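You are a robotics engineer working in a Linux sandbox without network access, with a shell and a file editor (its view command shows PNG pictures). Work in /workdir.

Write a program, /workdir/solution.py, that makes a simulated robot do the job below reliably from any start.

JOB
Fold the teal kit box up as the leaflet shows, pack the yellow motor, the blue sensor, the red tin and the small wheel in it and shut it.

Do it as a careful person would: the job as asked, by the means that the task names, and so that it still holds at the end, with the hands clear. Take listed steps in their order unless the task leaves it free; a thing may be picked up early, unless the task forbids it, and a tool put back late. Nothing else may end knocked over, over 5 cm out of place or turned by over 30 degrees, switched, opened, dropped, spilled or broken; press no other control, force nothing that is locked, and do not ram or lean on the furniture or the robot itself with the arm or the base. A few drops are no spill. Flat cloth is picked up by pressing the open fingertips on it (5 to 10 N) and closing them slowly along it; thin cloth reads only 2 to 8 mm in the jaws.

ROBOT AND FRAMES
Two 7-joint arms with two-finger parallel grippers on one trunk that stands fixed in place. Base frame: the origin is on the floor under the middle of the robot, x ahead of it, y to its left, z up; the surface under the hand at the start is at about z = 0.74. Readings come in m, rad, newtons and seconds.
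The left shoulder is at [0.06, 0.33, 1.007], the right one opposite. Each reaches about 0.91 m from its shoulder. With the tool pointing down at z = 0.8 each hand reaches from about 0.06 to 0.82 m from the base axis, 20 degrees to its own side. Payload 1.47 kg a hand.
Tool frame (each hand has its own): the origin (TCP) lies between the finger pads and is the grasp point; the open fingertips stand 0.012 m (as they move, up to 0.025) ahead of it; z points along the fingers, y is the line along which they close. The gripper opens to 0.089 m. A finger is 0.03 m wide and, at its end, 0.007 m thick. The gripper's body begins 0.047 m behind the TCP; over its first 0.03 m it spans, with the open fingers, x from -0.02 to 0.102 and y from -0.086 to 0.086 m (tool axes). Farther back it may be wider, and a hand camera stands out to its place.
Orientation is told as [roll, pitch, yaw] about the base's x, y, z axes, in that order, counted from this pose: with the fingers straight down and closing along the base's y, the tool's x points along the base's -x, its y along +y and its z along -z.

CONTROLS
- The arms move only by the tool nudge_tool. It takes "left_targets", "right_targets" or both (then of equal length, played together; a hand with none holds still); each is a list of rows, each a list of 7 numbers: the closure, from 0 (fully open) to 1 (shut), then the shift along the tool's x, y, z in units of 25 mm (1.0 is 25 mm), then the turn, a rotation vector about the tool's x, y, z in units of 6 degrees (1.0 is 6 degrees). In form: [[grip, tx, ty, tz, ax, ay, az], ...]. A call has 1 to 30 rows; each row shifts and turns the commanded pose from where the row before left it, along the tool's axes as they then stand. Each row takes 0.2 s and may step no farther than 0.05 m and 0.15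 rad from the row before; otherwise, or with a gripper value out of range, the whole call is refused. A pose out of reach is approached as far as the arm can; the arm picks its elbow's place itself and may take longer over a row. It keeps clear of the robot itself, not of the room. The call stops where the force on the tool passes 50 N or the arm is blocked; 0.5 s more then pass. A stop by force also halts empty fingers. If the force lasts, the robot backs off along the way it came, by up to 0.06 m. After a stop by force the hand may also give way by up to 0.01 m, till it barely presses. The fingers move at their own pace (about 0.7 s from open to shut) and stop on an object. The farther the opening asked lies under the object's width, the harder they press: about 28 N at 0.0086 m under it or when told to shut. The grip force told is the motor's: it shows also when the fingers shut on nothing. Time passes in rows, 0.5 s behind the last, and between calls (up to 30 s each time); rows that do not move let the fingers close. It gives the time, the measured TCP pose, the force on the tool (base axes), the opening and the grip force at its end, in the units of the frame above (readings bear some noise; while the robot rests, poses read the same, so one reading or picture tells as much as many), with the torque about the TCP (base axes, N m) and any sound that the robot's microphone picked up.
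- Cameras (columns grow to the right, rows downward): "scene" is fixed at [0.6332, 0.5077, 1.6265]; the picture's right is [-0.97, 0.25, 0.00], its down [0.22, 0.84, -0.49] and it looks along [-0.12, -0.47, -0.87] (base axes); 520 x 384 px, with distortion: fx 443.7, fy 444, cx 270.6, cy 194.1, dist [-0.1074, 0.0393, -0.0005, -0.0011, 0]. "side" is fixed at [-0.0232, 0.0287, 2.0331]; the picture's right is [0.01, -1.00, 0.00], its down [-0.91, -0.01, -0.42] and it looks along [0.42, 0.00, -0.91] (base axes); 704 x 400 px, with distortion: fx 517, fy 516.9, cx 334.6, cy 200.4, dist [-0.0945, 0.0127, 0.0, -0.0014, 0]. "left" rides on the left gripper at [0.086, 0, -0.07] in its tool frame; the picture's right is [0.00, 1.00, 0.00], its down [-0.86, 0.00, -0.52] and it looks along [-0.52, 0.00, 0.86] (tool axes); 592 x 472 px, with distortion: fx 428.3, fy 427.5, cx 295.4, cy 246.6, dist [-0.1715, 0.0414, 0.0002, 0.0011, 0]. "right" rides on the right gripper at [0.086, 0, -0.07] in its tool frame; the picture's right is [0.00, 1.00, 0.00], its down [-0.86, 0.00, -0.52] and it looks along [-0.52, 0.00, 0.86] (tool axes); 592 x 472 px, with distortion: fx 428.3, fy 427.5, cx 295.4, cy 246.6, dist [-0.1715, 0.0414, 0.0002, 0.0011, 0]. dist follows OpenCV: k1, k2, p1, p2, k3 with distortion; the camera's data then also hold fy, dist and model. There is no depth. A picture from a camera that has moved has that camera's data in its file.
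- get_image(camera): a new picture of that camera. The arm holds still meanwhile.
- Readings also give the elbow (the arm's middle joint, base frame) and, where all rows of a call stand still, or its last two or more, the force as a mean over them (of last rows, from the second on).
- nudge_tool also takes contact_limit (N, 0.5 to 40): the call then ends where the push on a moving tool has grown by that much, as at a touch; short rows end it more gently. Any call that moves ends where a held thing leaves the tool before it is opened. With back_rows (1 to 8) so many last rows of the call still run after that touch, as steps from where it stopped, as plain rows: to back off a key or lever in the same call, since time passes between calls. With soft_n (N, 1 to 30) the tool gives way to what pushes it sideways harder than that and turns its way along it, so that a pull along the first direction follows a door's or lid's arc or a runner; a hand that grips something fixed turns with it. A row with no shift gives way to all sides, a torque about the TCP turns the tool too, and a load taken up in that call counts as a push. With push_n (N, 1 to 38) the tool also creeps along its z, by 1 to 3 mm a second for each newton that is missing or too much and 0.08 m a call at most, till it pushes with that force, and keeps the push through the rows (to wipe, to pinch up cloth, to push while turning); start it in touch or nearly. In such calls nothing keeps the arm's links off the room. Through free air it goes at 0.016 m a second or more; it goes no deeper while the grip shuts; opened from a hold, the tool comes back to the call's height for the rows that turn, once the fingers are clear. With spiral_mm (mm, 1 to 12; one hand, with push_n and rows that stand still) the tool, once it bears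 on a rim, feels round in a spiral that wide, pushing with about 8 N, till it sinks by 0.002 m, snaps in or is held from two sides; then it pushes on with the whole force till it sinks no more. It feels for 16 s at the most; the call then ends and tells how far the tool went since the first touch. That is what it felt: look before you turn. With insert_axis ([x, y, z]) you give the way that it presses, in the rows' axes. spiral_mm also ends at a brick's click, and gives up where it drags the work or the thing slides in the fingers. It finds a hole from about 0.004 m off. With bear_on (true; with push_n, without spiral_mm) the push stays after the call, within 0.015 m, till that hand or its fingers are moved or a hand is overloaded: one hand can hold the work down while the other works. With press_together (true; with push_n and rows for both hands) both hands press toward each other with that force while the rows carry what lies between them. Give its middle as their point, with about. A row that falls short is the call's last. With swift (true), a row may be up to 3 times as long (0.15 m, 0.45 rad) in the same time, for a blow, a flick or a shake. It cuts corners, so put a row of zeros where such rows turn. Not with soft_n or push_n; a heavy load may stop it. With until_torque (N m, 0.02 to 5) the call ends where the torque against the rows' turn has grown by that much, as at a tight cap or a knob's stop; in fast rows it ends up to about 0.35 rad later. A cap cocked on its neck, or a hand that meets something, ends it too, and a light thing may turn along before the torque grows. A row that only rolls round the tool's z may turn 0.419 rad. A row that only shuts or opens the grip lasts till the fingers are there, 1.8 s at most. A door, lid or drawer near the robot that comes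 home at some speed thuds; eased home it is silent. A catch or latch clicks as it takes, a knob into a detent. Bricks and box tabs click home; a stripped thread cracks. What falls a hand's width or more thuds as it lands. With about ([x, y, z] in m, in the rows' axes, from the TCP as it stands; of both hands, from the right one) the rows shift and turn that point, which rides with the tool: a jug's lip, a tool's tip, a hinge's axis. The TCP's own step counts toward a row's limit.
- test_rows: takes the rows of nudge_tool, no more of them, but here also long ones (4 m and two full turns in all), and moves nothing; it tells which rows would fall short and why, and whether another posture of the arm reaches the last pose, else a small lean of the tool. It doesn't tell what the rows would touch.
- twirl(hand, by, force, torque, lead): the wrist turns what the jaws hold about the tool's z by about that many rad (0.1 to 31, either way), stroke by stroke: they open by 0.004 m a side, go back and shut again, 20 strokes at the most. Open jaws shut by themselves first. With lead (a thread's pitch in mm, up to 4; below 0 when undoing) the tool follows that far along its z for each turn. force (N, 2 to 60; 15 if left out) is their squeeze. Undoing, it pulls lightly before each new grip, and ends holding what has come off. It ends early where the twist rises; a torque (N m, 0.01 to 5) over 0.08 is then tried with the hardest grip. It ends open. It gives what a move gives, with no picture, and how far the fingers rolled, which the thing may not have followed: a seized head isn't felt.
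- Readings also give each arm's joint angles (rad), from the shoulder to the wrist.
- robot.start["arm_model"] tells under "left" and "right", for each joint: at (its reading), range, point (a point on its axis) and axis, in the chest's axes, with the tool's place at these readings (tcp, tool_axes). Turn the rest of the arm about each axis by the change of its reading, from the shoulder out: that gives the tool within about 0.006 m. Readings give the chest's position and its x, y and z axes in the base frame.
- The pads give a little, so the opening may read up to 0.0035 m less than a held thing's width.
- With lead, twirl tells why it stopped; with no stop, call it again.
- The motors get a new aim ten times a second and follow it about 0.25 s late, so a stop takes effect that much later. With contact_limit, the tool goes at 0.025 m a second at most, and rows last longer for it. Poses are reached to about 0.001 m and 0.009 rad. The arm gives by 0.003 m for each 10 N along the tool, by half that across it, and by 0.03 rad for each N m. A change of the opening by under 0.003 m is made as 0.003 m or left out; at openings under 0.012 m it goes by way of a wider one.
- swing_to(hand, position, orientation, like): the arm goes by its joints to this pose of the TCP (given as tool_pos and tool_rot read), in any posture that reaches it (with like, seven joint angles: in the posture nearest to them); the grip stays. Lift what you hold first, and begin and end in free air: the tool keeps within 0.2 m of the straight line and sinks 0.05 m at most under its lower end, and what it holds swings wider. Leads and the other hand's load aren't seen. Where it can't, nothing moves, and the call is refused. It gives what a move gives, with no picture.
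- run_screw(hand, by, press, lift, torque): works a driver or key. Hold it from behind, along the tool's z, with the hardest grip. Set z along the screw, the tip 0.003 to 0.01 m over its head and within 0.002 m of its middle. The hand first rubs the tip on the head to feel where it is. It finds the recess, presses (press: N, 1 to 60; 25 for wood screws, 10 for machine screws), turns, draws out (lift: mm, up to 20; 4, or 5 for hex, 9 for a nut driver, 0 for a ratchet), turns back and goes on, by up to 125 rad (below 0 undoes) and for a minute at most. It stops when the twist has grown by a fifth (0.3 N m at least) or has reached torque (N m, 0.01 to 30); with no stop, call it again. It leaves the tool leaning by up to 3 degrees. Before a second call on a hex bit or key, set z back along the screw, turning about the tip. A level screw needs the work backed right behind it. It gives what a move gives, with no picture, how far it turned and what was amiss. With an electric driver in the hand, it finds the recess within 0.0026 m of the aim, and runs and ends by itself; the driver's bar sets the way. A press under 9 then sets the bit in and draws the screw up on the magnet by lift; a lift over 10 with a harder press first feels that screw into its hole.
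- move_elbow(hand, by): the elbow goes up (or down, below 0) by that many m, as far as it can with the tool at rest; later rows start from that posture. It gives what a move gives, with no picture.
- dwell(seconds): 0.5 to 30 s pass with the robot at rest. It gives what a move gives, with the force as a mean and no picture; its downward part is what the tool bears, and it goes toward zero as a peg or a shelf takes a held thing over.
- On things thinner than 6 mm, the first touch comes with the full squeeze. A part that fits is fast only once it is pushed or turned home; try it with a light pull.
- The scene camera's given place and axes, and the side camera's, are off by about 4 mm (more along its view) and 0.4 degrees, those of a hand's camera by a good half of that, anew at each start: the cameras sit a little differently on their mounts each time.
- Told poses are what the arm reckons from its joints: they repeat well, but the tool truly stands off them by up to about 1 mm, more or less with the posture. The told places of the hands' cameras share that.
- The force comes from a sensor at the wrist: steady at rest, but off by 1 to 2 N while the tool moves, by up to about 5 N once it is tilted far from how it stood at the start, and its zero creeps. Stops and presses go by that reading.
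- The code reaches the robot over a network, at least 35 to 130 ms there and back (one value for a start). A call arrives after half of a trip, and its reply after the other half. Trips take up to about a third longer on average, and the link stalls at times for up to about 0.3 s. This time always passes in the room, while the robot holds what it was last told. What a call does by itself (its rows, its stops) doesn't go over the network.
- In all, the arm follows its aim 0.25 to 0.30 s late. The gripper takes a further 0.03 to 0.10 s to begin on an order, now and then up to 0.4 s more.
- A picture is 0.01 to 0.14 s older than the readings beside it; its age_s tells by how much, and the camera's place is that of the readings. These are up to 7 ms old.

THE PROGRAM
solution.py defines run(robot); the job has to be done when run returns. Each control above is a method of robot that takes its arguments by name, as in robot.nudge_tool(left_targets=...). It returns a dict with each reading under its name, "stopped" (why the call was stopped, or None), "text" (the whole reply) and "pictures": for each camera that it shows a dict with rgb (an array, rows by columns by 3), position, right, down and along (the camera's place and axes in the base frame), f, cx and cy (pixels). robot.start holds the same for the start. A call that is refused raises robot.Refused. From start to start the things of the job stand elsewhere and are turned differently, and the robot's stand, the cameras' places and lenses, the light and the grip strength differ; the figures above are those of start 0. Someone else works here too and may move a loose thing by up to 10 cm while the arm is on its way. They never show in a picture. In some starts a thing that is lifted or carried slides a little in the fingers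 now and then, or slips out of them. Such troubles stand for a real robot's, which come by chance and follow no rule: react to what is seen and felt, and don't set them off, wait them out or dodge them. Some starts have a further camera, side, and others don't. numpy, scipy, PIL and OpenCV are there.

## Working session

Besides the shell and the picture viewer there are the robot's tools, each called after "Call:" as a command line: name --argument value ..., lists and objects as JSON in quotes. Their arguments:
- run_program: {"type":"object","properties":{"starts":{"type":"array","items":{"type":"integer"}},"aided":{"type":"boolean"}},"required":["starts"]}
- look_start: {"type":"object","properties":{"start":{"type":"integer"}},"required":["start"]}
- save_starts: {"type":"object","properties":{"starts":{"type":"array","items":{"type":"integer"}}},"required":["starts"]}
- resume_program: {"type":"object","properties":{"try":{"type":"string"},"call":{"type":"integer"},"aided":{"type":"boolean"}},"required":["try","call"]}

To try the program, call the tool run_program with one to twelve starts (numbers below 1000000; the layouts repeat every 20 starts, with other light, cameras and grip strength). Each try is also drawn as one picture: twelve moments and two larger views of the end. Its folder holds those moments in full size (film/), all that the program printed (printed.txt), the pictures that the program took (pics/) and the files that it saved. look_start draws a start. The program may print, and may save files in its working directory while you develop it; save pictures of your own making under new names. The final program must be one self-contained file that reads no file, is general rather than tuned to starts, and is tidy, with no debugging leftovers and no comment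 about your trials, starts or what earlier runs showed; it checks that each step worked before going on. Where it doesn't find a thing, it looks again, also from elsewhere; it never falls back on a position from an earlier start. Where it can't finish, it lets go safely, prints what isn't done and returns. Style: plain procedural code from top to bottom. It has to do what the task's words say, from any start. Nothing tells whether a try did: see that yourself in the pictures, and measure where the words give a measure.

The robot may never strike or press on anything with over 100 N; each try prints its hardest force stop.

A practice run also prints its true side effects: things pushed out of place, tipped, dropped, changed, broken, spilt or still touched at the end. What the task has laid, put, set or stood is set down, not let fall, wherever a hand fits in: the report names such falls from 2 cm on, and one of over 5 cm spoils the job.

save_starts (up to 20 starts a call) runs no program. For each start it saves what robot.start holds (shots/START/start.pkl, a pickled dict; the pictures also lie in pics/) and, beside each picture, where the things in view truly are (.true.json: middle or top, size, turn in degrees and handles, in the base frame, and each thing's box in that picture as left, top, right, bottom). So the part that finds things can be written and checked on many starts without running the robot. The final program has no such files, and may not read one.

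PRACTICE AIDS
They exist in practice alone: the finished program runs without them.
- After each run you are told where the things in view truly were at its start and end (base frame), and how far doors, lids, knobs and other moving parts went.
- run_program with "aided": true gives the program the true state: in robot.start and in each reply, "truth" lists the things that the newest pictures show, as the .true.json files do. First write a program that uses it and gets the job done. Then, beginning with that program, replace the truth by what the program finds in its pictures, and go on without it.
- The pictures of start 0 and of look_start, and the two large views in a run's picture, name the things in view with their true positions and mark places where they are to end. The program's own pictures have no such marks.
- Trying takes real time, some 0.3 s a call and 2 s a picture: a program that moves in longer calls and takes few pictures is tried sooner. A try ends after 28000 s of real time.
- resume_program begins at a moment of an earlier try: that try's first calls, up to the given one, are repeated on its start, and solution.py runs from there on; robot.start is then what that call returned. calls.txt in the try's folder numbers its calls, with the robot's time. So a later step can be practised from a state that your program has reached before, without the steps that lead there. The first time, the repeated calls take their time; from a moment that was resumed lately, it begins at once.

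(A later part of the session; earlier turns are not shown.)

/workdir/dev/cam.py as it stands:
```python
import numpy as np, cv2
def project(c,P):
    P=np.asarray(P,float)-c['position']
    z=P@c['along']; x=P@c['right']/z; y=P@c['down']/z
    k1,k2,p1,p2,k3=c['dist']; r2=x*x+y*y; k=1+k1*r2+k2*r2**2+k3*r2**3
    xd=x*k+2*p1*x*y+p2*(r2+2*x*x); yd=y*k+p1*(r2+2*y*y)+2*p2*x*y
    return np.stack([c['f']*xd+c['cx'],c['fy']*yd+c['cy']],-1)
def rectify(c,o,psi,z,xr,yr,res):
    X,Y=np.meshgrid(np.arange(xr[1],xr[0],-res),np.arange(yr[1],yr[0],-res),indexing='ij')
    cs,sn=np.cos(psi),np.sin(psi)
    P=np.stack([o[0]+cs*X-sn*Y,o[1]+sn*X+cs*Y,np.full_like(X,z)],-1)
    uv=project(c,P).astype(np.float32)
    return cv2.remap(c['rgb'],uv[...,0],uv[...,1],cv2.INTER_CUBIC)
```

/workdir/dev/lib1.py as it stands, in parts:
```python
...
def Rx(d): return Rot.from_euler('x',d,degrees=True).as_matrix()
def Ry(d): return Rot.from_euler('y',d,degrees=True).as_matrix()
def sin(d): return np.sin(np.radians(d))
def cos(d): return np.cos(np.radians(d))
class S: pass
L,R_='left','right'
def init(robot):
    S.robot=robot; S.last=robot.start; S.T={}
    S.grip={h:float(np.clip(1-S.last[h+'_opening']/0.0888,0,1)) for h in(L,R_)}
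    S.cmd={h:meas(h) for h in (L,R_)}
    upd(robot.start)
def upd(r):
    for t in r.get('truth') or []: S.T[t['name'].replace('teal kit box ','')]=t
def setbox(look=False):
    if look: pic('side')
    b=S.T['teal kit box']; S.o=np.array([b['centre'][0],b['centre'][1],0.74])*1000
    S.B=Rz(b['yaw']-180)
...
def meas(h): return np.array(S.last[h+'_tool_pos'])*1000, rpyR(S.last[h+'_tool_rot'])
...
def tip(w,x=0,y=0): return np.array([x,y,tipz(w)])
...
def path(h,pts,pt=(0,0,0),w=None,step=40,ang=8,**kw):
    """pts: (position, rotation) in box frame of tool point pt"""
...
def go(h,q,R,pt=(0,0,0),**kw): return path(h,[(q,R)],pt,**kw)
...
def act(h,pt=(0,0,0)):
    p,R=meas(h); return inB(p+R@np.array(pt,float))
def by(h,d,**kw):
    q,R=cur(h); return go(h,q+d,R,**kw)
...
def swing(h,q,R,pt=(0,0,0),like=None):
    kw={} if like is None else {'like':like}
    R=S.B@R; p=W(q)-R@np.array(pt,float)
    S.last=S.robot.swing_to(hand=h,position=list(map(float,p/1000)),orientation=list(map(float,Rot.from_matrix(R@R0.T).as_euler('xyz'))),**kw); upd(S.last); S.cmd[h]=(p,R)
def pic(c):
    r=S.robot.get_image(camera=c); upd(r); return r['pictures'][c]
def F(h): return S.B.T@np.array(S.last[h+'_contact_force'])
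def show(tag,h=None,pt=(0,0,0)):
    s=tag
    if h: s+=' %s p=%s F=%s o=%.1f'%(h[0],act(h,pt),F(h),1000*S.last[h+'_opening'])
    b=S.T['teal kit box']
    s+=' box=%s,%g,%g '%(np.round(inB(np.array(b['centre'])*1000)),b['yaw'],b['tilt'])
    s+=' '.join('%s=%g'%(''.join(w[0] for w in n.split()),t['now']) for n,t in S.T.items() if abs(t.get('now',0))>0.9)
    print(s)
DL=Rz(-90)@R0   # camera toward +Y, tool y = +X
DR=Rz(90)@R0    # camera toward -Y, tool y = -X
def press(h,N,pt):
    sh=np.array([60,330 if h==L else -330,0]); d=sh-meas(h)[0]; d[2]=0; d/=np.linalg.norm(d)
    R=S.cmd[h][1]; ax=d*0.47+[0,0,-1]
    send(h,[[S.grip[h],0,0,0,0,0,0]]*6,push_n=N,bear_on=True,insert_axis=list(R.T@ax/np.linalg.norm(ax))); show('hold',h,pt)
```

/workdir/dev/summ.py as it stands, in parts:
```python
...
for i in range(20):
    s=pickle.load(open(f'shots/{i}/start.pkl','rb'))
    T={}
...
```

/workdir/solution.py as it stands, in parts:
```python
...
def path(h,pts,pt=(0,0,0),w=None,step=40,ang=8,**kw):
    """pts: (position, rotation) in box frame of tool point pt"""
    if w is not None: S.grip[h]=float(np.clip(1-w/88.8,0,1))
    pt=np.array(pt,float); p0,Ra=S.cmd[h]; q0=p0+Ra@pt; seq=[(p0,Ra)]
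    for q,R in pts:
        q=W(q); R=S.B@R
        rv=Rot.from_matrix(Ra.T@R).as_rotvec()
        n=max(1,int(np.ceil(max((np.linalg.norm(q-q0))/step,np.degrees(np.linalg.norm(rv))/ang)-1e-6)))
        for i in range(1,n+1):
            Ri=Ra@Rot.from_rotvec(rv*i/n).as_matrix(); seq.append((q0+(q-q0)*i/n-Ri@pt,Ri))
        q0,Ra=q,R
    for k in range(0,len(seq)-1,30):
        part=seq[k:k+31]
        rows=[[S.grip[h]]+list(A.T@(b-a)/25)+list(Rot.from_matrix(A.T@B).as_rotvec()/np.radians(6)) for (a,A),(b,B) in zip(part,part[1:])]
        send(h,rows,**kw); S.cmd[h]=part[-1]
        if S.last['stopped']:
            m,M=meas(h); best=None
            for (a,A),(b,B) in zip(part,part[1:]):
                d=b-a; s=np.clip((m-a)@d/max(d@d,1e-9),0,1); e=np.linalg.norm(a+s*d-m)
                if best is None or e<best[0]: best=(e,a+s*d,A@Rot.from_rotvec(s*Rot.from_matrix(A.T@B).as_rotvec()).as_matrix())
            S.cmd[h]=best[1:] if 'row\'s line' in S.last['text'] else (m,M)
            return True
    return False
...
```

```bash
cd /workdir; cat >> dev/lib1.py <<'E'
def J(h): return np.round(S.last[h+'_joint angles'],2).tolist()
def unpress(h,up=20):
    S.cmd[h]=meas(h); by(h,[0,0,up],step=10); S.cmd[h]=meas(h)
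E
cat dev/lib1.py > solution.py; cat >> solution.py <<'E'
def run(robot):
    init(robot); setbox()
    go(L,[-150,200,150],DL)
    Rr=Rx(25)@DR; pr=tip(0,x=15)
    swing(R_,[30,-30,120],Rr,pr)
    go(R_,[30,-30,12],Rr,pr,w=0)
    go(R_,[30,-30,-2],Rr,pr,step=2,contact_limit=3)
    press(R_,30,pr)
    w=88.8; Y=20
    Rl=Ry(-3)@DL; pl=tip(w,y=-w/2)
    path(L,[([-153,Y,100],Rl),([-153,Y,10],Rl)],pl,w=w)
    pic('side')
    go(L,[-153,Y,-5],Rl,pl,step=2,contact_limit=2)
    z=act(L,pl)[2]-0.3
    go(L,[-139,Y,z],Rl,pl,step=2); show('x',L,pl)
    arc=lambda a,r:[-94-r*cos(a),Y,z+r*sin(a)]
    path(L,[(arc(a,45),Rl) for a in range(4,57,4)],pl,step=5); show('up',L,pl)
    path(L,[(arc(a,51),Rl) for a in (45,40,35,30,25)]+[(arc(20,62),Rl)],pl,step=5); show('rel',L,pl)
    Y=50
    Rl=Rx(-10)@Ry(-25)@DL; pl=tip(w,y=-w/2)
    path(L,[([-160,Y,12],Rl),([-140,Y,12],Rl)],pl,step=10); show('in',L,pl); print(J(L))
    r=44
    arc=lambda a:[-94-r*cos(a),Y,1.3+r*sin(a)]
    a0=18
    for a1 in (60,90,110,125,135,145,155):
        path(L,[(arc(a),Rl) for a in np.linspace(a0,a1,9)],pl,step=8); show('%d'%a1,L,pl)
        a0=max(a1-55,18)
        path(L,[(arc(a),Rl) for a in np.linspace(a1,a0,9)],pl,step=8); show('   rel')
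    upd(robot.dwell(seconds=20)); show('wait'); pic('side'); print(J(L))
E
```

```text
(no output)
```

Call:
run_program --starts '[0]' --aided true

```text
start 0: the program ran to its end; ended at 82 s after 28 calls; force stops 0; side effects: kit box is still touched; kit box right side is still touched; picture: runs/014_start0/film.png
truly, at the start (base frame, m): teal kit box middle [0.513, -0.012, 0.741], turned 161.0 degrees; yellow motor middle [0.362, 0.253, 0.749], turned -110.0 degrees; teal kit box inside top [0.512, -0.014, 0.743], turned 161.0 degrees; blue sensor middle [0.461, 0.3, 0.749], turned -99.0 degrees; red tin middle [0.535, 0.246, 0.749], turned -95.0 degrees; small wheel middle [0.648, 0.285, 0.749], turned -108.0 degrees; teal kit box back wall middle [0.477, -0.114, 0.741], turned to -0.0 degrees (shut 90.0, open 0.0); teal kit box right back ear middle [0.363, -0.073, 0.741], turned to 0.0 degrees (shut 90.0, open 0.0); teal kit box lid middle [0.443, -0.211, 0.741], turned to 0.0 degrees (shut 90.0, open 0.0); teal kit box right side middle [0.399, 0.028, 0.741], turned to 0.0 degrees (shut 90.0, open 0.0); teal kit box right lid wing middle [0.338, -0.178, 0.741], turned to 0.0 degrees (shut 90.0, open 0.0); teal kit box left back ear middle [0.591, -0.153, 0.741], turned to 0.0 degrees (shut 90.0, open 0.0); teal kit box left side middle [0.627, -0.052, 0.741], turned to 0.0 degrees (shut 90.0, open 0.0); teal kit box left lid wing middle [0.545, -0.251, 0.741], turned to 0.0 degrees (shut 90.0, open 0.0); teal kit box front wall middle [0.549, 0.09, 0.741], turned to -0.0 degrees (shut 90.0, open 0.0); teal kit box lid flap middle [0.41, -0.304, 0.741], turned to 0.0 degrees (shut 90.0, open 0.0)
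truly, at the end (base frame, m): teal kit box middle [0.514, -0.013, 0.741], turned 160.0 degrees; yellow motor middle [0.362, 0.253, 0.749], turned -110.0 degrees; teal kit box inside top [0.514, -0.015, 0.743], turned 160.0 degrees; blue sensor middle [0.461, 0.3, 0.749], turned -99.0 degrees; red tin middle [0.535, 0.246, 0.749], turned -95.0 degrees; small wheel middle [0.648, 0.285, 0.749], turned -108.0 degrees; teal kit box right front ear middle [0.461, 0.12, 0.768], turned to -9.5 degrees (shut 90.0, open 0.0); teal kit box right side middle [0.429, 0.018, 0.768], turned to 96.5 degrees (shut 90.0, open 0.0); teal kit box back wall middle [0.478, -0.115, 0.741], turned to 0.1 degrees (shut 90.0, open 0.0); teal kit box left side middle [0.628, -0.054, 0.742], turned to 0.1 degrees (shut 90.0, open 0.0); teal kit box front wall middle [0.551, 0.089, 0.742], turned to -0.0 degrees (shut 90.0, open 0.0); teal kit box wall top middle [0.561, 0.117, 0.742], turned to -0.0 degrees (shut 90.0, open 0.0); teal kit box left back ear middle [0.591, -0.155, 0.742], turned to 0.1 degrees (shut 90.0, open 0.0); teal kit box inner wall middle [0.571, 0.145, 0.742], turned to -0.0 degrees (shut 90.0, open 0.0); teal kit box right back ear middle [0.388, -0.081, 0.768], turned to -9.5 degrees (shut 90.0, open 0.0); teal kit box left front ear middle [0.664, 0.047, 0.742], turned to -0.0 degrees (shut 90.0, open 0.0)
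truly, parts that move: teal kit box back wall turns from 90 (shut) to 0 (open) degrees: -0 at the start, -0 to 0.1 on the way, 0.1 at the end; teal kit box right back ear turns from 90 (shut) to 0 (open) degrees: 0 at the start, -19.1 to 0.1 on the way, -9.5 at the end; teal kit box lid turns from 90 (shut) to 0 (open) degrees: 0 at the start, -0.1 to 0 on the way, -0.1 at the end; teal kit box right side turns from 90 (shut) to 0 (open) degrees: 0 at the start, 0 to 144.6 on the way, 96.5 at the end; teal kit box right lid wing turns from 90 (shut) to 0 (open) degrees: 0 at the start, 0 to 0 on the way, 0 at the end; teal kit box left back ear turns from 90 (shut) to 0 (open) degrees: 0 at the start, 0 to 0.1 on the way, 0.1 at the end; teal kit box left side turns from 90 (shut) to 0 (open) degrees: 0 at the start, 0 to 0.1 on the way, 0.1 at the end; teal kit box left lid wing turns from 90 (shut) to 0 (open) degrees: 0 at the start, 0 to 0 on the way, 0 at the end
hold r p=[ 30.1 -29.7   2.2] F=[-0.6  1.9 32.3] o=0.0 box=[0. 0. 1.],161,0 
x l p=[-146.3   20.6    0.2] F=[-13.1   1.5   5.9] o=89.2 box=[0. 0. 1.],161,0 
up l p=[-125.5   20.9   40.2] F=[-14.8   1.7  11.3] o=89.2 box=[ 1. -1.  1.],160,0 rs=49.6
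rel l p=[-152.2   20.4   21.7] F=[ 0.1 -0.2  0.2] o=88.8 box=[ 1. -1.  1.],160,0 rs=21
in l p=[-140.4   50.3   12.1] F=[-0.2  0.   0.4] o=88.8 box=[ 1. -1.  1.],160,0 rs=21
[-1.79, -0.3, 2.57, 2.44, 1.75, 0.09, 0.39]
60 l p=[-117.    50.5   39.2] F=[-3.1 -0.4 -2.2] o=88.8 box=[ 1. -1.  1.],160,0 rs=60.2
   rel box=[ 1. -1.  1.],160,0 rs=28.1
90 l p=[-95.4  50.1  46.2] F=[-3.6 -0.3  0.7] o=88.8 box=[ 1. -1.  1.],160,0 rs=86.6
   rel box=[ 1. -1.  1.],160,0 rs=42.1
110 l p=[-80.   50.1  43.8] F=[-3.1 -0.6  2.3] o=88.8 box=[ 1. -1.  1.],160,0 rs=106.4
   rel box=[ 1. -1.  1.],160,0 rs=57.8
125 l p=[-69.1  50.3  38.5] F=[-2.5 -0.7  2. ] o=88.8 box=[ 1. -1.  1.],160,0 rs=123.7
   rel box=[ 1. -1.  1.],160,0 rs=69.8
135 l p=[-63.4  50.3  33.7] F=[-2.2 -0.2  3.4] o=88.8 box=[ 1. -1.  1.],160,0 rs=134.1
   rel box=[ 1. -1.  1.],160,0 rs=78.9
145 l p=[-61.7  50.4  28.9] F=[-8.4 -0.5  8.2] o=89.7 box=[ 1. -1.  1.],160,0 rbe=-8.3 rs=139.8 rfe=-8.4
   rel box=[ 1. -1.  1.],160,0 rs=87.6
155 l p=[-61.1  49.7  23.8] F=[-14.4  -0.9  14.5] o=90.0 box=[ 1. -1.  1.],160,0 rbe=-19.1 rs=144.6 rfe=-19.2
   rel box=[ 1. -1.  1.],160,0 rbe=-9.5 rs=96.8 rfe=-9.5
wait box=[ 1. -1.  1.],160,0 rbe=-9.5 rs=96.5 rfe=-9.5
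[-1.75, -0.32, 2.44, 2.37, 1.26, 0.18, 0.82]
```

```bash
cd /workdir
sed -n 17,26p runs/014_start0/calls.txt | tr '\n' ';';  cat dev/lib1.py > solution.py; cat >> solution.py <<'E'
def run(robot):
    init(robot); setbox(True); show('start')
    Y=50; w=88.8
    Rl=Rx(-10)@Ry(-25)@DL; pl=tip(w,y=-w/2)
    r=44
    arc=lambda a:[-94-r*cos(a),Y,1.3+r*sin(a)]
    a0=135
    for hold in (0,0,0,30,30):
        path(L,[(arc(a),Rl) for a in np.linspace(a0,136,9)],pl,step=8); show('at',L,pl)
        if hold: upd(robot.dwell(seconds=hold)); S.last=robot.dwell(seconds=1); show('held',L,pl)
        a0=50
        path(L,[(arc(a),Rl) for a in np.linspace(135,a0,9)],pl,step=8); show('   rel')
    upd(robot.dwell(seconds=30)); show('wait')
    # front ear: push from outside
    s=S.T['right side']['now']
    def ear(a,r,h):
        u=np.array([-cos(s),0,sin(s)]); n=np.array([sin(s),0,cos(s)])
        return np.array([-94,79.8,1.3])+u*h+r*(cos(a)*np.array([0,1,0])+sin(a)*n)
    by(L,[-20,0,60])
    Rl=Rx(-10)@DL; pl=tip(0)
    path(L,[(ear(-30,50,90),Rl),(ear(-30,50,25),Rl)],pl,w=0); pic('side')
    a0=-30
    for a1 in (45,90,120,135,150):
        path(L,[(ear(a,42,25),Rl) for a in np.linspace(a0,a1,9)],pl,step=8); show('%d'%a1,L,pl)
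        a0=a1-90
        path(L,[(ear(a,42,25),Rl) for a in np.linspace(a1,max(a0,-30),9)],pl,step=8); show('   rel')
        a0=max(a0,-30)
    pic('side')
E
```

```text
17 40.2 s nudge_tool;18 42.5 s nudge_tool;19 44.9 s nudge_tool;20 47.3 s nudge_tool;21 49.6 s nudge_tool;22 52.0 s nudge_tool;23 54.4 s nudge_tool;24 56.8 s nudge_tool;25 59.2 s nudge_tool;26 61.5 s nudge_tool;
```

Call:
resume_program --try "014_start0" --call 21 --aided true

```text
start 0: the program ran to its end; ended at 223 s after 30 calls; force stops 0; side effects: kit box is still touched; picture: runs/015_start0/film.png
truly, at the start (base frame, m): teal kit box middle [0.513, -0.012, 0.741], turned 161.0 degrees; yellow motor middle [0.362, 0.253, 0.749], turned -110.0 degrees; teal kit box inside top [0.512, -0.014, 0.743], turned 161.0 degrees; blue sensor middle [0.461, 0.3, 0.749], turned -99.0 degrees; red tin middle [0.535, 0.246, 0.749], turned -95.0 degrees; small wheel middle [0.648, 0.285, 0.749], turned -108.0 degrees; teal kit box back wall middle [0.477, -0.114, 0.741], turned to -0.0 degrees (shut 90.0, open 0.0); teal kit box right back ear middle [0.363, -0.073, 0.741], turned to 0.0 degrees (shut 90.0, open 0.0); teal kit box lid middle [0.443, -0.211, 0.741], turned to 0.0 degrees (shut 90.0, open 0.0); teal kit box right side middle [0.399, 0.028, 0.741], turned to 0.0 degrees (shut 90.0, open 0.0); teal kit box right lid wing middle [0.338, -0.178, 0.741], turned to 0.0 degrees (shut 90.0, open 0.0); teal kit box left back ear middle [0.591, -0.153, 0.741], turned to 0.0 degrees (shut 90.0, open 0.0); teal kit box left side middle [0.627, -0.052, 0.741], turned to 0.0 degrees (shut 90.0, open 0.0); teal kit box left lid wing middle [0.545, -0.251, 0.741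], turned to 0.0 degrees (shut 90.0, open 0.0); teal kit box front wall middle [0.549, 0.09, 0.741], turned to -0.0 degrees (shut 90.0, open 0.0); teal kit box lid flap middle [0.41, -0.304, 0.741], turned to 0.0 degrees (shut 90.0, open 0.0)
truly, at the end (base frame, m): teal kit box middle [0.515, -0.014, 0.741], turned 160.0 degrees; yellow motor middle [0.362, 0.253, 0.749], turned -110.0 degrees; teal kit box inside top [0.514, -0.015, 0.743], turned 160.0 degrees; blue sensor middle [0.461, 0.3, 0.749], turned -99.0 degrees; red tin middle [0.535, 0.246, 0.749], turned -95.0 degrees; small wheel middle [0.648, 0.285, 0.749], turned -108.0 degrees; teal kit box right front ear middle [0.471, 0.087, 0.776], turned to 87.3 degrees (shut 90.0, open 0.0); teal kit box front wall middle [0.552, 0.088, 0.741], turned to -0.0 degrees (shut 90.0, open 0.0); teal kit box wall top middle [0.562, 0.116, 0.742], turned to 0.0 degrees (shut 90.0, open 0.0); teal kit box back wall middle [0.477, -0.115, 0.741], turned to 0.1 degrees (shut 90.0, open 0.0); teal kit box left side middle [0.628, -0.055, 0.742], turned to 0.2 degrees (shut 90.0, open 0.0); teal kit box inner wall middle [0.572, 0.144, 0.742], turned to 0.0 degrees (shut 90.0, open 0.0); teal kit box right side middle [0.418, 0.022, 0.767], turned to 70.5 degrees (shut 90.0, open 0.0); teal kit box left back ear middle [0.591, -0.156, 0.742], turned to 0.2 degrees (shut 90.0, open 0.0); teal kit box right back ear middle [0.381, -0.079, 0.766], turned to -1.0 degrees (shut 90.0, open 0.0); teal kit box left front ear middle [0.665, 0.046, 0.742], turned to -0.0 degrees (shut 90.0, open 0.0)
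truly, parts that move: teal kit box back wall turns from 90 (shut) to 0 (open) degrees: -0 at the start, -0 to 0.1 on the way, 0.1 at the end; teal kit box right back ear turns from 90 (shut) to 0 (open) degrees: 0 at the start, -7.6 to 0.1 on the way, -1 at the end; teal kit box lid turns from 90 (shut) to 0 (open) degrees: 0 at the start, -0.1 to 0 on the way, -0.1 at the end; teal kit box right side turns from 90 (shut) to 0 (open) degrees: 0 at the start, 0 to 138.3 on the way, 70.5 at the end; teal kit box right lid wing turns from 90 (shut) to 0 (open) degrees: 0 at the start, 0 to 0 on the way, 0 at the end; teal kit box left back ear turns from 90 (shut) to 0 (open) degrees: 0 at the start, 0 to 0.2 on the way, 0.2 at the end; teal kit box left side turns from 90 (shut) to 0 (open) degrees: 0 at the start, 0 to 0.2 on the way, 0.2 at the end; teal kit box left lid wing turns from 90 (shut) to 0 (open) degrees: 0 at the start, 0 to 0 on the way, 0 at the end
start box=[0. 0. 1.],160,0 rs=134.1
at l p=[-63.4  49.8  31.9] F=[-5.  -0.5  5.2] o=88.8 box=[0. 0. 1.],160,0 rfe=-6.6 rs=137.9 rbe=-6.6
   rel box=[0. 0. 1.],160,0 rs=76
at l p=[-64.8  50.3  31.4] F=[-5.3  0.4  5.1] o=88.8 box=[0. 0. 1.],160,0 rfe=-4.2 rs=137.1 rbe=-4.2
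   rel box=[0. 0. 1.],160,0 rfe=-1 rs=77.6 rbe=-1
at l p=[-64.5  50.3  31. ] F=[-6.1  0.2  5.7] o=88.8 box=[0. 0. 1.],160,0 rfe=-5.2 rs=137.7 rbe=-5.2
   rel box=[0. 0. 1.],160,0 rfe=-1.1 rs=78.8 rbe=-1.1
at l p=[-65.5  50.5  30.5] F=[-6.3  0.5  4.8] o=88.8 box=[0. 0. 1.],160,0 rfe=-4.7 rs=137.4 rbe=-4.7
held l p=[-65.   50.3  30.2] F=[-5.1  0.6  3.6] o=88.8 box=[1. 0. 1.],160,0 rfe=-7 rs=138 rbe=-7
   rel box=[1. 0. 1.],160,0 rfe=-1 rs=82.1
at l p=[-65.4  50.1  30. ] F=[-5.7  0.5  6. ] o=88.8 box=[1. 0. 1.],160,0 rfe=-4.9 rs=137.5 rbe=-4.8
held l p=[-64.9  50.2  29.7] F=[-4.6  0.6  4.9] o=88.8 box=[1. 0. 1.],160,0 rfe=-7.6 rs=138.3 rbe=-7.6
   rel box=[1. 0. 1.],160,0 rfe=-1.1 rs=82.4 rbe=-1
wait box=[1. 0. 1.],160,0 rfe=-1.1 rs=82.3 rbe=-1
45 l p=[-69.4 109.6  26.6] F=[-0.2  1.  -0.1] o=0.0 box=[1. 0. 1.],160,0 rfe=61.6 rs=91.8 rbe=-1
   rel box=[1. 0. 1.],160,0 rfe=29.1 rs=82.5 rbe=-1
90 l p=[-56.9  79.2  28.3] F=[0.5 1.2 0.4] o=0.0 box=[ 1. -1.  1.],160,0 rfe=113.6 rs=83.2 rbe=-1
   rel box=[ 1. -1.  1.],160,0 rfe=57.1 rs=78.7 rbe=-1
120 l p=[-62.3  58.5  27.9] F=[0.9 0.8 0.4] o=0.0 box=[ 1. -1.  1.],160,0 rfe=139.9 rs=78.4 rbe=-1
   rel box=[ 1. -1.  1.],160,0 rfe=71.8 rs=75.9 rbe=-1
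135 l p=[-69.3  49.8  27.5] F=[0.8 0.7 0.4] o=0.0 box=[ 1. -1.  1.],160,0 rfe=151.2 rs=74.6 rbe=-1
   rel box=[ 1. -1.  1.],160,0 rfe=80 rs=74.5 rbe=-1
150 l p=[-77.8  42.5  25.5] F=[ 1.   0.4 -0.2] o=0.0 box=[ 1. -1.  1.],160,0 rfe=163.7 rs=71.7 rbe=-1
   rel box=[ 1. -1.  1.],160,0 rfe=87.3 rs=70.5 rbe=-1
```

```bash
cd /workdir
python3 - <<'E'
import sys; sys.path.insert(0,'dev')
from cam import *
import pickle
ims=[]
for i in range(20):
    s=pickle.load(open(f'shots/{i}/start.pkl','rb'))
    im=rectify(s['pictures']['side'],(0,0),0,0.74,(0.1,0.9),(-0.75,0.65),0.004).copy()
    for x in np.arange(0.2,0.9,0.1):
        for y in np.arange(-0.7,0.65,0.1): cv2.circle(im,(int(round((0.65-y)/0.004)),int(round((0.9-x)/0.004))),2 if abs(y)<.01 or abs(x-.5)<.01 else 1,(255,0,0),-1)
    cv2.putText(im,str(i),(5,20),0,0.7,(255,255,0),2); ims.append(im)
cv2.imwrite('dev/a.png',np.vstack([np.hstack(ims[r*4:r*4+4]) for r in range(5)])[...,::-1])
E
```

```text
(no output)
```

View /workdir/dev/a.png

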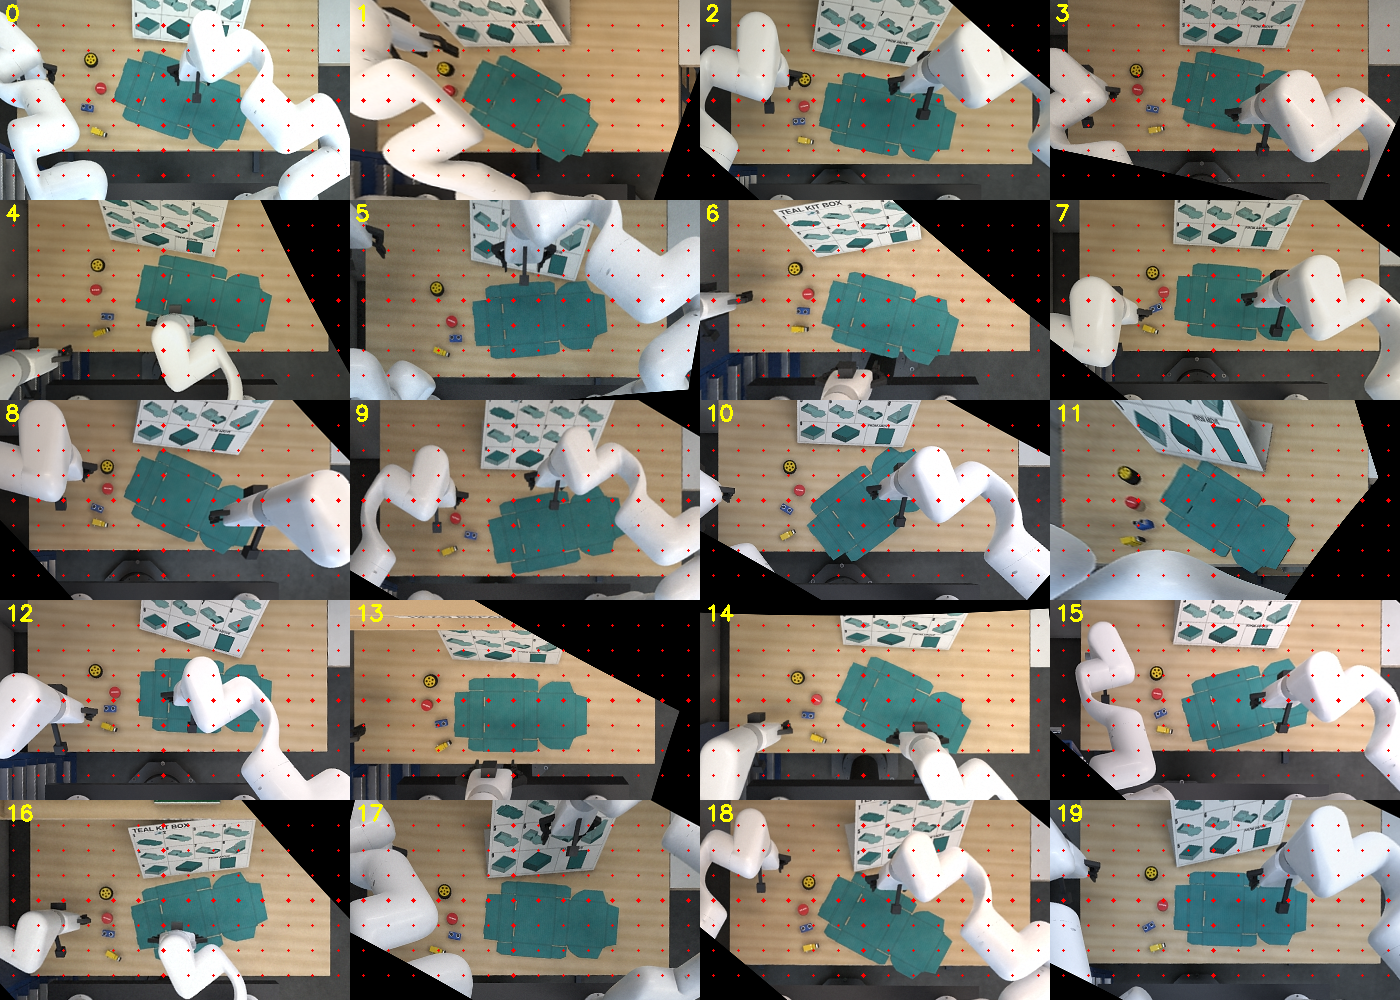

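```bash
cd /workdir
mkdir -p src; cat > src/a_model.py <<'E'
"""Fold the teal kit box as its leaflet shows, pack the four parts in it and shut it.

Lengths are in mm and angles in degrees.  The box frame has its origin on the table under the middle
of the box's floor; X points to the side wall far from the robot, Y to the front wall and Z up.
"""
import cv2
import numpy as np
from scipy.optimize import least_squares
from scipy.spatial.transform import Rotation

LEFT, RIGHT = "left", "right"
HANDS = (LEFT, RIGHT)
FAR, NEAR = 1, -1

state = {}


class Unfinished(Exception):
    """A step failed in spite of its retries."""


# ---------------------------------------------------------------- geometry

def sin(angle):
    return np.sin(np.radians(angle))


def cos(angle):
    return np.cos(np.radians(angle))


def vec(*values):
    return np.array(values, float)


def turn(axis, angle):
    """Rotation matrix about a unit axis."""
    return Rotation.from_rotvec(np.asarray(axis, float) * np.radians(angle)).as_matrix()


X, Y, Z = np.eye(3)
CARD = 2.6
SIDE_X, FRONT_Y, BACK_Y, LID_Y, FLAP_Y, WING_X = 94.0, 81.6, -81.6, -134.7, -287.5, 89.5
RIM_Y, INNER_Y = 135.7, 141.2


def mirrored(half):
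    return half + [(-x, y) for x, y in reversed(half)]


def blank_panels():
    """The flat blank: name -> (parent, point on the crease, direction away from it, outline)."""
    panels = {
        "floor": (None, (0, 0), (0, 0), mirrored([(SIDE_X, BACK_Y), (SIDE_X, FRONT_Y)])),
        "front": ("floor", (0, FRONT_Y), (0, 1), mirrored([(96.3, FRONT_Y), (96.3, RIM_Y)])),
        "rim": ("front", (0, RIM_Y), (0, 1), mirrored([(91.7, RIM_Y), (91.7, INNER_Y)])),
        "inner": ("rim", (0, INNER_Y), (0, 1), mirrored(
            [(91.7, INNER_Y), (88.5, 194), (69.5, 194), (67, 197), (36.5, 197), (34, 194)])),
        "back": ("floor", (0, BACK_Y), (0, -1), mirrored([(94.3, LID_Y), (94.3, BACK_Y)])),
        "lid": ("back", (0, LID_Y), (0, -1), mirrored([(90.5, FLAP_Y), (90.5, LID_Y)])),
        "flap": ("lid", (0, FLAP_Y), (0, -1), mirrored([(73.3, -332), (84.7, FLAP_Y)])),
    }
    for s, end in ((FAR, "far"), (NEAR, "near")):
        for name, parent, crease, away, outline in (
            ("side", "floor", (SIDE_X, 0), (1, 0),
             [(SIDE_X, -78), (147.3, -78), (147.3, 79), (SIDE_X, 79)]),
            ("front ear", end + " side", (0, 79), (0, 1),
             [(97.5, 79), (145.5, 79), (145.5, 119), (135.5, 139), (97.5, 139)]),
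            ("back ear", end + " side", (0, -78), (0, -1),
             [(97.5, -78), (145.5, -78), (145.5, -117), (135.5, -137.3), (97.5, -137.3)]),
            ("wing", "lid", (WING_X, 0), (1, 0),
             [(WING_X, -140.3), (98, -142), (109, -147.5), (120, -160), (128.5, -174), (135, -189),
              (135, -263), (WING_X, -280)]),
        ):
            panels[end + " " + name] = (parent, (s * crease[0], crease[1]), (s * away[0], away[1]),
                                        [(s * x, y) for x, y in outline])
    return panels


PANELS = blank_panels()


def panel_frames(folds):
    """For each panel the turn and shift that take it from the flat blank to its folded place."""
    frames = {"floor": (np.eye(3), np.zeros(3))}
    for name, (parent, crease, away, _) in PANELS.items():
        if parent:
            rot, shift = frames[parent]
            pivot = vec(*crease, CARD / 2)
            fold = turn((away[1], -away[0], 0), folds.get(name, 0))
            frames[name] = (rot @ fold, shift + rot @ (pivot - fold @ pivot))
    return frames


def box_axes(box=None):
    """Turn and origin of the box frame in the base frame."""
    box = box or state["box"]
    return turn(Z, box["yaw"]), vec(box["x"], box["y"], state["table"])

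E
cat > src/b_vision.py <<'E'

# ---------------------------------------------------------------- pictures

def prepare(picture):
    """A picture freed of lens distortion, with its camera and its colour masks."""
    lens = np.array([[picture["f"], 0, picture["cx"]],
                     [0, picture.get("fy", picture["f"]), picture["cy"]], [0, 0, 1]])
    dist = np.array(picture.get("dist", np.zeros(5)), float)
    rgb = cv2.undistort(np.ascontiguousarray(picture["rgb"]), lens, dist)
    r, g, b = cv2.split(cv2.GaussianBlur(rgb.astype(np.float32), (0, 0), 0.8) + 1)
    teal = (g > 1.25 * r) & (b > 0.65 * g) & (b < 1.45 * g) & (g > r + 10)
    wood = (r > 1.03 * g) & (r < 1.6 * g) & (g > 1.08 * b) & (g < 2.2 * b) & (r > 40)
    speck = np.ones((3, 3), np.uint8)
    return {"rgb": (r, g, b), "lens": lens, "place": 1000 * np.array(picture["position"], float),
            "axes": np.array([picture["right"], picture["down"], picture["along"]], float),
            "teal": cv2.morphologyEx(teal.astype(np.uint8), cv2.MORPH_OPEN, speck),
            "wood": cv2.morphologyEx(wood.astype(np.uint8), cv2.MORPH_OPEN, speck)}


def project(view, points):
    local = (points - view["place"]) @ view["axes"].T
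    local[..., 2] = np.maximum(local[..., 2], 1)
    return (local / local[..., 2:]) @ view["lens"][:2].T


def sample(image, pixels):
    """Values of an image at these pixels; zero outside it."""
    grid = np.clip(pixels, -9, 9999).astype(np.float32).reshape(-1, pixels.shape[-2], 2)
    values = cv2.remap(image.astype(np.float32), grid, None, cv2.INTER_LINEAR)
    return values.reshape(pixels.shape[:-1])


MAP_X, MAP_Y = (50, 950), (-700, 650)


def from_above(view, image, cell, height=0):
    """An image laid out on a level plane: rows run along the base's x, columns along its y."""
    x, y = np.meshgrid(np.arange(*MAP_X, cell), np.arange(*MAP_Y, cell), indexing="ij")
    return sample(image, project(view, np.dstack([x, y, np.full(x.shape, state["table"] + height)])))


def search_blank(views, cell=4):
    """Rough place of the flat blank, and the share of it that was seen."""
    teal = sum(from_above(v, v["teal"], cell) for v in views)
    wood = sum(from_above(v, v["wood"], cell) for v in views)
    evidence = ((teal - wood) / np.maximum(teal + wood, 1)).astype(np.float32)
    half = 360 // cell
    evidence = cv2.copyMakeBorder(evidence, half, half, half, half, cv2.BORDER_CONSTANT)
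    best = (-1, None)
    for yaw in range(-180, 180, 4):
        shape = np.zeros((2 * half + 1, 2 * half + 1), np.uint8)
        for *_, outline in PANELS.values():
            corners = np.array(outline) @ turn(Z, yaw)[:2, :2].T / cell + half
            cv2.fillPoly(shape, [np.round(corners[:, ::-1]).astype(np.int32)], 1)
        margin = cv2.dilate(shape, np.ones((9, 9), np.uint8)) - shape
        pattern = shape.astype(np.float32) - margin
        _, score, _, (col, row) = cv2.minMaxLoc(cv2.matchTemplate(evidence, pattern, cv2.TM_CCORR))
        score /= shape.sum() + margin.sum()
        if score > best[0]:
            best = (score, {"x": MAP_X[0] + row * cell, "y": MAP_Y[0] + col * cell, "yaw": yaw})
    return best[1], best[0]


def outline_points(step=6):
    """Points along the edges of both faces of every panel, each with a neighbour on its edge."""
    points = {}
    for name, (*_, outline) in PANELS.items():
        rows = []
        for a, b in zip(np.array(outline), np.roll(outline, -1, 0)):
            length = np.linalg.norm(b - a)
            count = int(length // step)
            for along in (np.arange(count) + 0.5) / max(count, 1):
                at = a + (b - a) * along
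                rows += [[(*at, z), (*(at + (b - a) / length), z)] for z in (0, CARD)]
        points[name] = np.array(rows)
    return points


OUTLINES = outline_points()


def place_model(box, points):
    """Base-frame places of points given on the panels of the flat blank."""
    rot, origin = box_axes(box)
    frames = panel_frames(box)
    return [(points[name] @ frames[name][0].T + frames[name][1]) @ rot.T + origin for name in points]


def draw_model(view, box):
    """The mask that the box would cover in a view."""
    corners = {name: np.array([[(*c, 0), (*c, CARD)] for c in panel[3]]) for name, panel in PANELS.items()}
    mask = np.zeros(view["teal"].shape, np.uint8)
    for panel in place_model(box, corners):
        pixels = np.round(np.clip(project(view, panel), -9999, 9999) * 16).astype(np.int32)
        faces = [pixels[:, 0], pixels[:, 1]] + list(np.concatenate([pixels, np.roll(pixels, -1, 0)[:, ::-1]], 1))
        for face in faces:
            cv2.fillPoly(mask, [np.ascontiguousarray(face)], 1, shift=4)
    return mask


def match_edges(view, box, reach):
    """For the model's silhouette points: their numbers, normals and the card's edge seen along these."""
    pixels = project(view, np.concatenate(place_model(box, OUTLINES)))
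    at, tangent = pixels[:, 0], pixels[:, 1] - pixels[:, 0]
    normal = tangent[:, ::-1] * [1, -1] / (np.linalg.norm(tangent, axis=1, keepdims=True) + 1e-9)
    mask = draw_model(view, box)
    normal *= np.sign(sample(mask, at - 2 * normal) - sample(mask, at + 2 * normal))[:, None]
    size = view["teal"].shape[::-1]
    clear = (sample(mask, at + 1.6 * normal) < 0.3) & (sample(mask, at + 7 * normal) < 0.1)
    other_face = at.reshape(-1, 2, 2)[:, ::-1].reshape(-1, 2)
    outermost = np.sum((at - other_face) * normal, 1) > 0
    index = np.flatnonzero(clear & outermost & np.all((at > 6) & (at < np.subtract(size, 6)), 1))
    if len(index) == 0:
        return index, np.zeros((0, 2)), np.zeros((0, 2))
    at, normal = at[index], normal[index]
    steps = np.arange(-reach - 4, reach + 4.1, 0.5)
    line = at[:, None] + steps[:, None] * normal[:, None]
    r, g, _ = view["rgb"]
    teal, wood, redness = sample(view["teal"], line), sample(view["wood"], line), sample(r - g, line)
    crossing = (teal[:, :-16] > 0.5) & (wood[:, 16:] > 0.5)
    slope = (redness[:, 9:-7] - redness[:, 7:-9]) * crossing
    peak = np.argmax(slope * (1 - 0.5 * np.abs(steps[8:-8]) / reach), 1)
    weight = np.maximum(slope, 0) * (np.abs(np.arange(slope.shape[1]) - peak[:, None]) <= 3)
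    offset = weight @ steps[8:-8] / (weight.sum(1) + 1e-9)
    seen = slope.max(1) > 2
    return index[seen], normal[seen], (at + offset[:, None] * normal)[seen]


def fit_box(views, box, free):
    """Fit the model to the card's edges.  free: name -> how far that value may be off.

    Returns the fitted box and the number of edge points that agree with it."""
    names, spread = list(free), np.array(list(free.values()), float)
    first = np.array([box.get(name, 0) for name in names], float)
    values = first

    def misfit(trial):
        points = np.concatenate(place_model({**box, **dict(zip(names, trial))}, OUTLINES))[:, 0]
        errors = [np.sum((project(view, points[index]) - seen) * normal, 1)
                  for view, (index, normal, seen) in zip(views, matches)]
        return np.concatenate(errors + [2 * (trial - first) / spread])

    for reach in (24, 16, 10, 6, 4):
        matches = [match_edges(view, {**box, **dict(zip(names, values))}, reach) for view in views]
        values = least_squares(misfit, values, loss="cauchy", f_scale=reach / 4, x_scale=spread,
                               max_nfev=8).x
    agreeing = int(np.sum(np.abs(misfit(values)[:-len(names)]) < 2.5))
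    return {**box, **dict(zip(names, map(float, values)))}, agreeing


def find_table_edge(views, cell=3):
    """The base x of the table's near edge, or None."""
    votes = []
    for view in views:
        wood = from_above(view, view["wood"], cell)
        light = from_above(view, view["rgb"][1], cell)
        known = from_above(view, np.maximum(view["wood"], view["teal"]), cell)
        inside = from_above(view, cv2.erode((view["rgb"][1] > 2).astype(np.uint8), np.ones((5, 5))), cell)
        step = (wood[4:] > 0.5) & (wood[2:-2] > 0.5) & (known[1:-3] <= 0.5) & (known[:-4] < 0.5) \
            & (inside[:-4] > 0.9) & (light[:-4] < 0.8 * light[4:])
        votes.append(step.sum(1))
    votes = np.convolve(np.sum(votes, 0), np.ones(3), "same")
    votes[(500 - MAP_X[0]) // cell:] = 0
    return MAP_X[0] + cell * (np.argmax(votes) + 1.5) if votes.max() > 40 else None

E
cat > dev/vt.py <<'E'
import pickle,json,time
exec(open('src/a_model.py').read()+open('src/b_vision.py').read())
state['table']=740
def truth(i):
    T={}
    import glob
    for f in glob.glob(f'shots/{i}/pics/*.true.json'):
        for t in json.load(open(f))['things']: T[t['name'].replace('teal kit box ','')]=t
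    return T
def truebox(T):
    A=[];B=[]
    for n,t in T.items():
        k={'back wall':(0,-81.6),'front wall':(0,81.6),'lid':(0,-134.7),'lid flap':(0,-287.5),'inner wall':(0,141.2)}.get(n)
        if k: A.append(k); B.append(np.array(t['pivot'][:2])*1000)
    A.append((0,0)); B.append(np.array(T['teal kit box']['centre'][:2])*1000)
    A=np.array(A,float);B=np.array(B); a=A-A.mean(0); b=B-B.mean(0)
    yaw=np.degrees(np.arctan2((a[:,0]*b[:,1]-a[:,1]*b[:,0]).sum(),(a*b).sum()))
    o=B.mean(0)-turn(Z,yaw)[:2,:2]@A.mean(0); return np.array([*o,yaw])
if __name__=='__main__':
  np.set_printoptions(precision=1,suppress=True)
  for i in range(20):
    s=pickle.load(open(f'shots/{i}/start.pkl','rb')); t0=time.time()
    V={c:prepare(p) for c,p in s['pictures'].items()}
    vs=[V[c] for c in('scene','left','right')]
    b,sc=search_blank(vs); tb=truebox(truth(i)); t1=time.time()
    f=lambda b:np.array([b['x'],b['y'],b['yaw']])-tb
    b1,n1=fit_box([V['scene']],b,dict(x=20,y=20,yaw=5)); b2,n2=fit_box([V['right']],b,dict(x=20,y=20,yaw=5))
    print(i,'%.2f'%sc,f(b),f(b1),n1,f(b2),n2,[find_table_edge([V[c]]) for c in V],'%.1f %.1f'%(t1-t0,time.time()-t1))
E
python3 dev/vt.py 2>&1 | sed 's/np.float64//g'
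```

```text
0 0.93 [-3.  -4.  -0.5] [-6.7 -3.6 -0.2] 228 [-0.8  1.8 -0. ] 117 [(285.5), None, None, (297.5)] 0.6 0.3
1 0.90 [-5.4  3.8 -0.5] [-5.3  2.8 -0.6] 191 [ 0.9 -1.2 -0. ] 111 [(288.5), None, None, (285.5)] 0.4 0.3
2 0.94 [-0.1  4.1  0.1] [-0.8  6.4  0. ] 235 [-2.7 -5.2  0.3] 90 [(243.5), None, None, (243.5)] 0.4 0.2
3 0.96 [0.9 3.1 0.1] [ 0.5 -0.6 -0. ] 238 [-2.2  0.8  0. ] 221 [(294.5), None, None, (294.5)] 0.4 0.3
4 0.90 [ -2.9 -12.7  -0.1] [ -5.2 -11.2  -0.1] 213 [-0.3 -5.9 -0.4] 138 [(282.5), None, None, (291.5)] 0.4 0.2
5 0.90 [ 1.9 -6.6 -0.7] [ 1.2 -7.2 -0.2] 174 [-1.3 -4.7 -0.1] 95 [(195.5), None, None, (192.5)] 0.4 0.3
6 0.89 [ 3.   4.3 -0.1] [6.3 4.3 0.2] 177 [-1.1 -2.4  0. ] 138 [(294.5), None, None, (291.5)] 0.4 0.3
7 0.93 [-3.8  2.   1.1] [-5.   3.5  0.2] 229 [ 0.5 -0.7  0.2] 105 [(282.5), None, None, (294.5)] 0.4 0.3
8 0.92 [-1.6 -4.6  0.3] [ -1.2 -10.1  -0.1] 216 [0.  0.9 0.1] 210 [(291.5), None, None, (300.5)] 0.4 0.3
9 0.93 [-0.4 11.1  0.4] [ 0.6 10.2 -0.2] 236 [ 0.3 -3.9 -0.4] 84 [(189.5), None, None, (195.5)] 0.4 0.3
10 0.89 [ 7.1 -2.4 -1.7] [ 2.9 -9.1  0. ] 200 [ 4.3 -1.1 -0.7] 142 [(297.5), None, None, (294.5)] 0.4 0.3
11 0.92 [-2.  -3.6 -0.2] [-0.4 -3.3 -0.4] 192 [-1.  -1.3 -0.1] 102 [(243.5), None, None, (246.5)] 0.4 0.3
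12 0.90 [-4.3 -8.7 -1.6] [ -6.3 -11.6  -0.5] 226 [-0.4 -3.2 -0.1] 130 [(285.5), None, None, (294.5)] 0.4 0.3
13 0.95 [ 5.3 -2.7  0.5] [ 4.3 -0.5 -0. ] 232 [ 1.  -3.7 -0. ] 145 [(246.5), None, None, (243.5)] 0.4 0.3
14 0.91 [-8.1  3.9  0.7] [-8.3  4.1  0.5] 209 [-2.4 -2.7 -0.1] 117 [(282.5), None, None, (285.5)] 0.4 0.3
15 0.94 [5.3 6.6 0.8] [2.1 8.2 0.7] 233 [ 6.  -0.3 -0.1] 173 [(282.5), None, None, (294.5)] 0.4 0.3
16 0.88 [12.3 -7.9  0.3] [14.2 -8.4  0.9] 234 [-1.2  0.2  0.1] 145 [(198.5), None, None, (195.5)] 0.4 0.3
17 0.81 [ 1.9 -6.3  0.3] [ 5.1 -3.2  0.2] 160 [-2.9 -4.5 -0.2] 54 [(198.5), None, None, (198.5)] 0.4 0.3
18 0.90 [ 3.  -0.  -0.2] [ 5.6  4.1 -0.4] 199 [-2.5 -2.8 -0.3] 98 [(243.5), None, None, (237.5)] 0.5 0.3
19 0.91 [-6.3  4.8  1.8] [-4.8  4.2  0.3] 234 [-1.7 -1.7 -0.2] 106 [(237.5), None, None, (249.5)] 0.9 0.6
```

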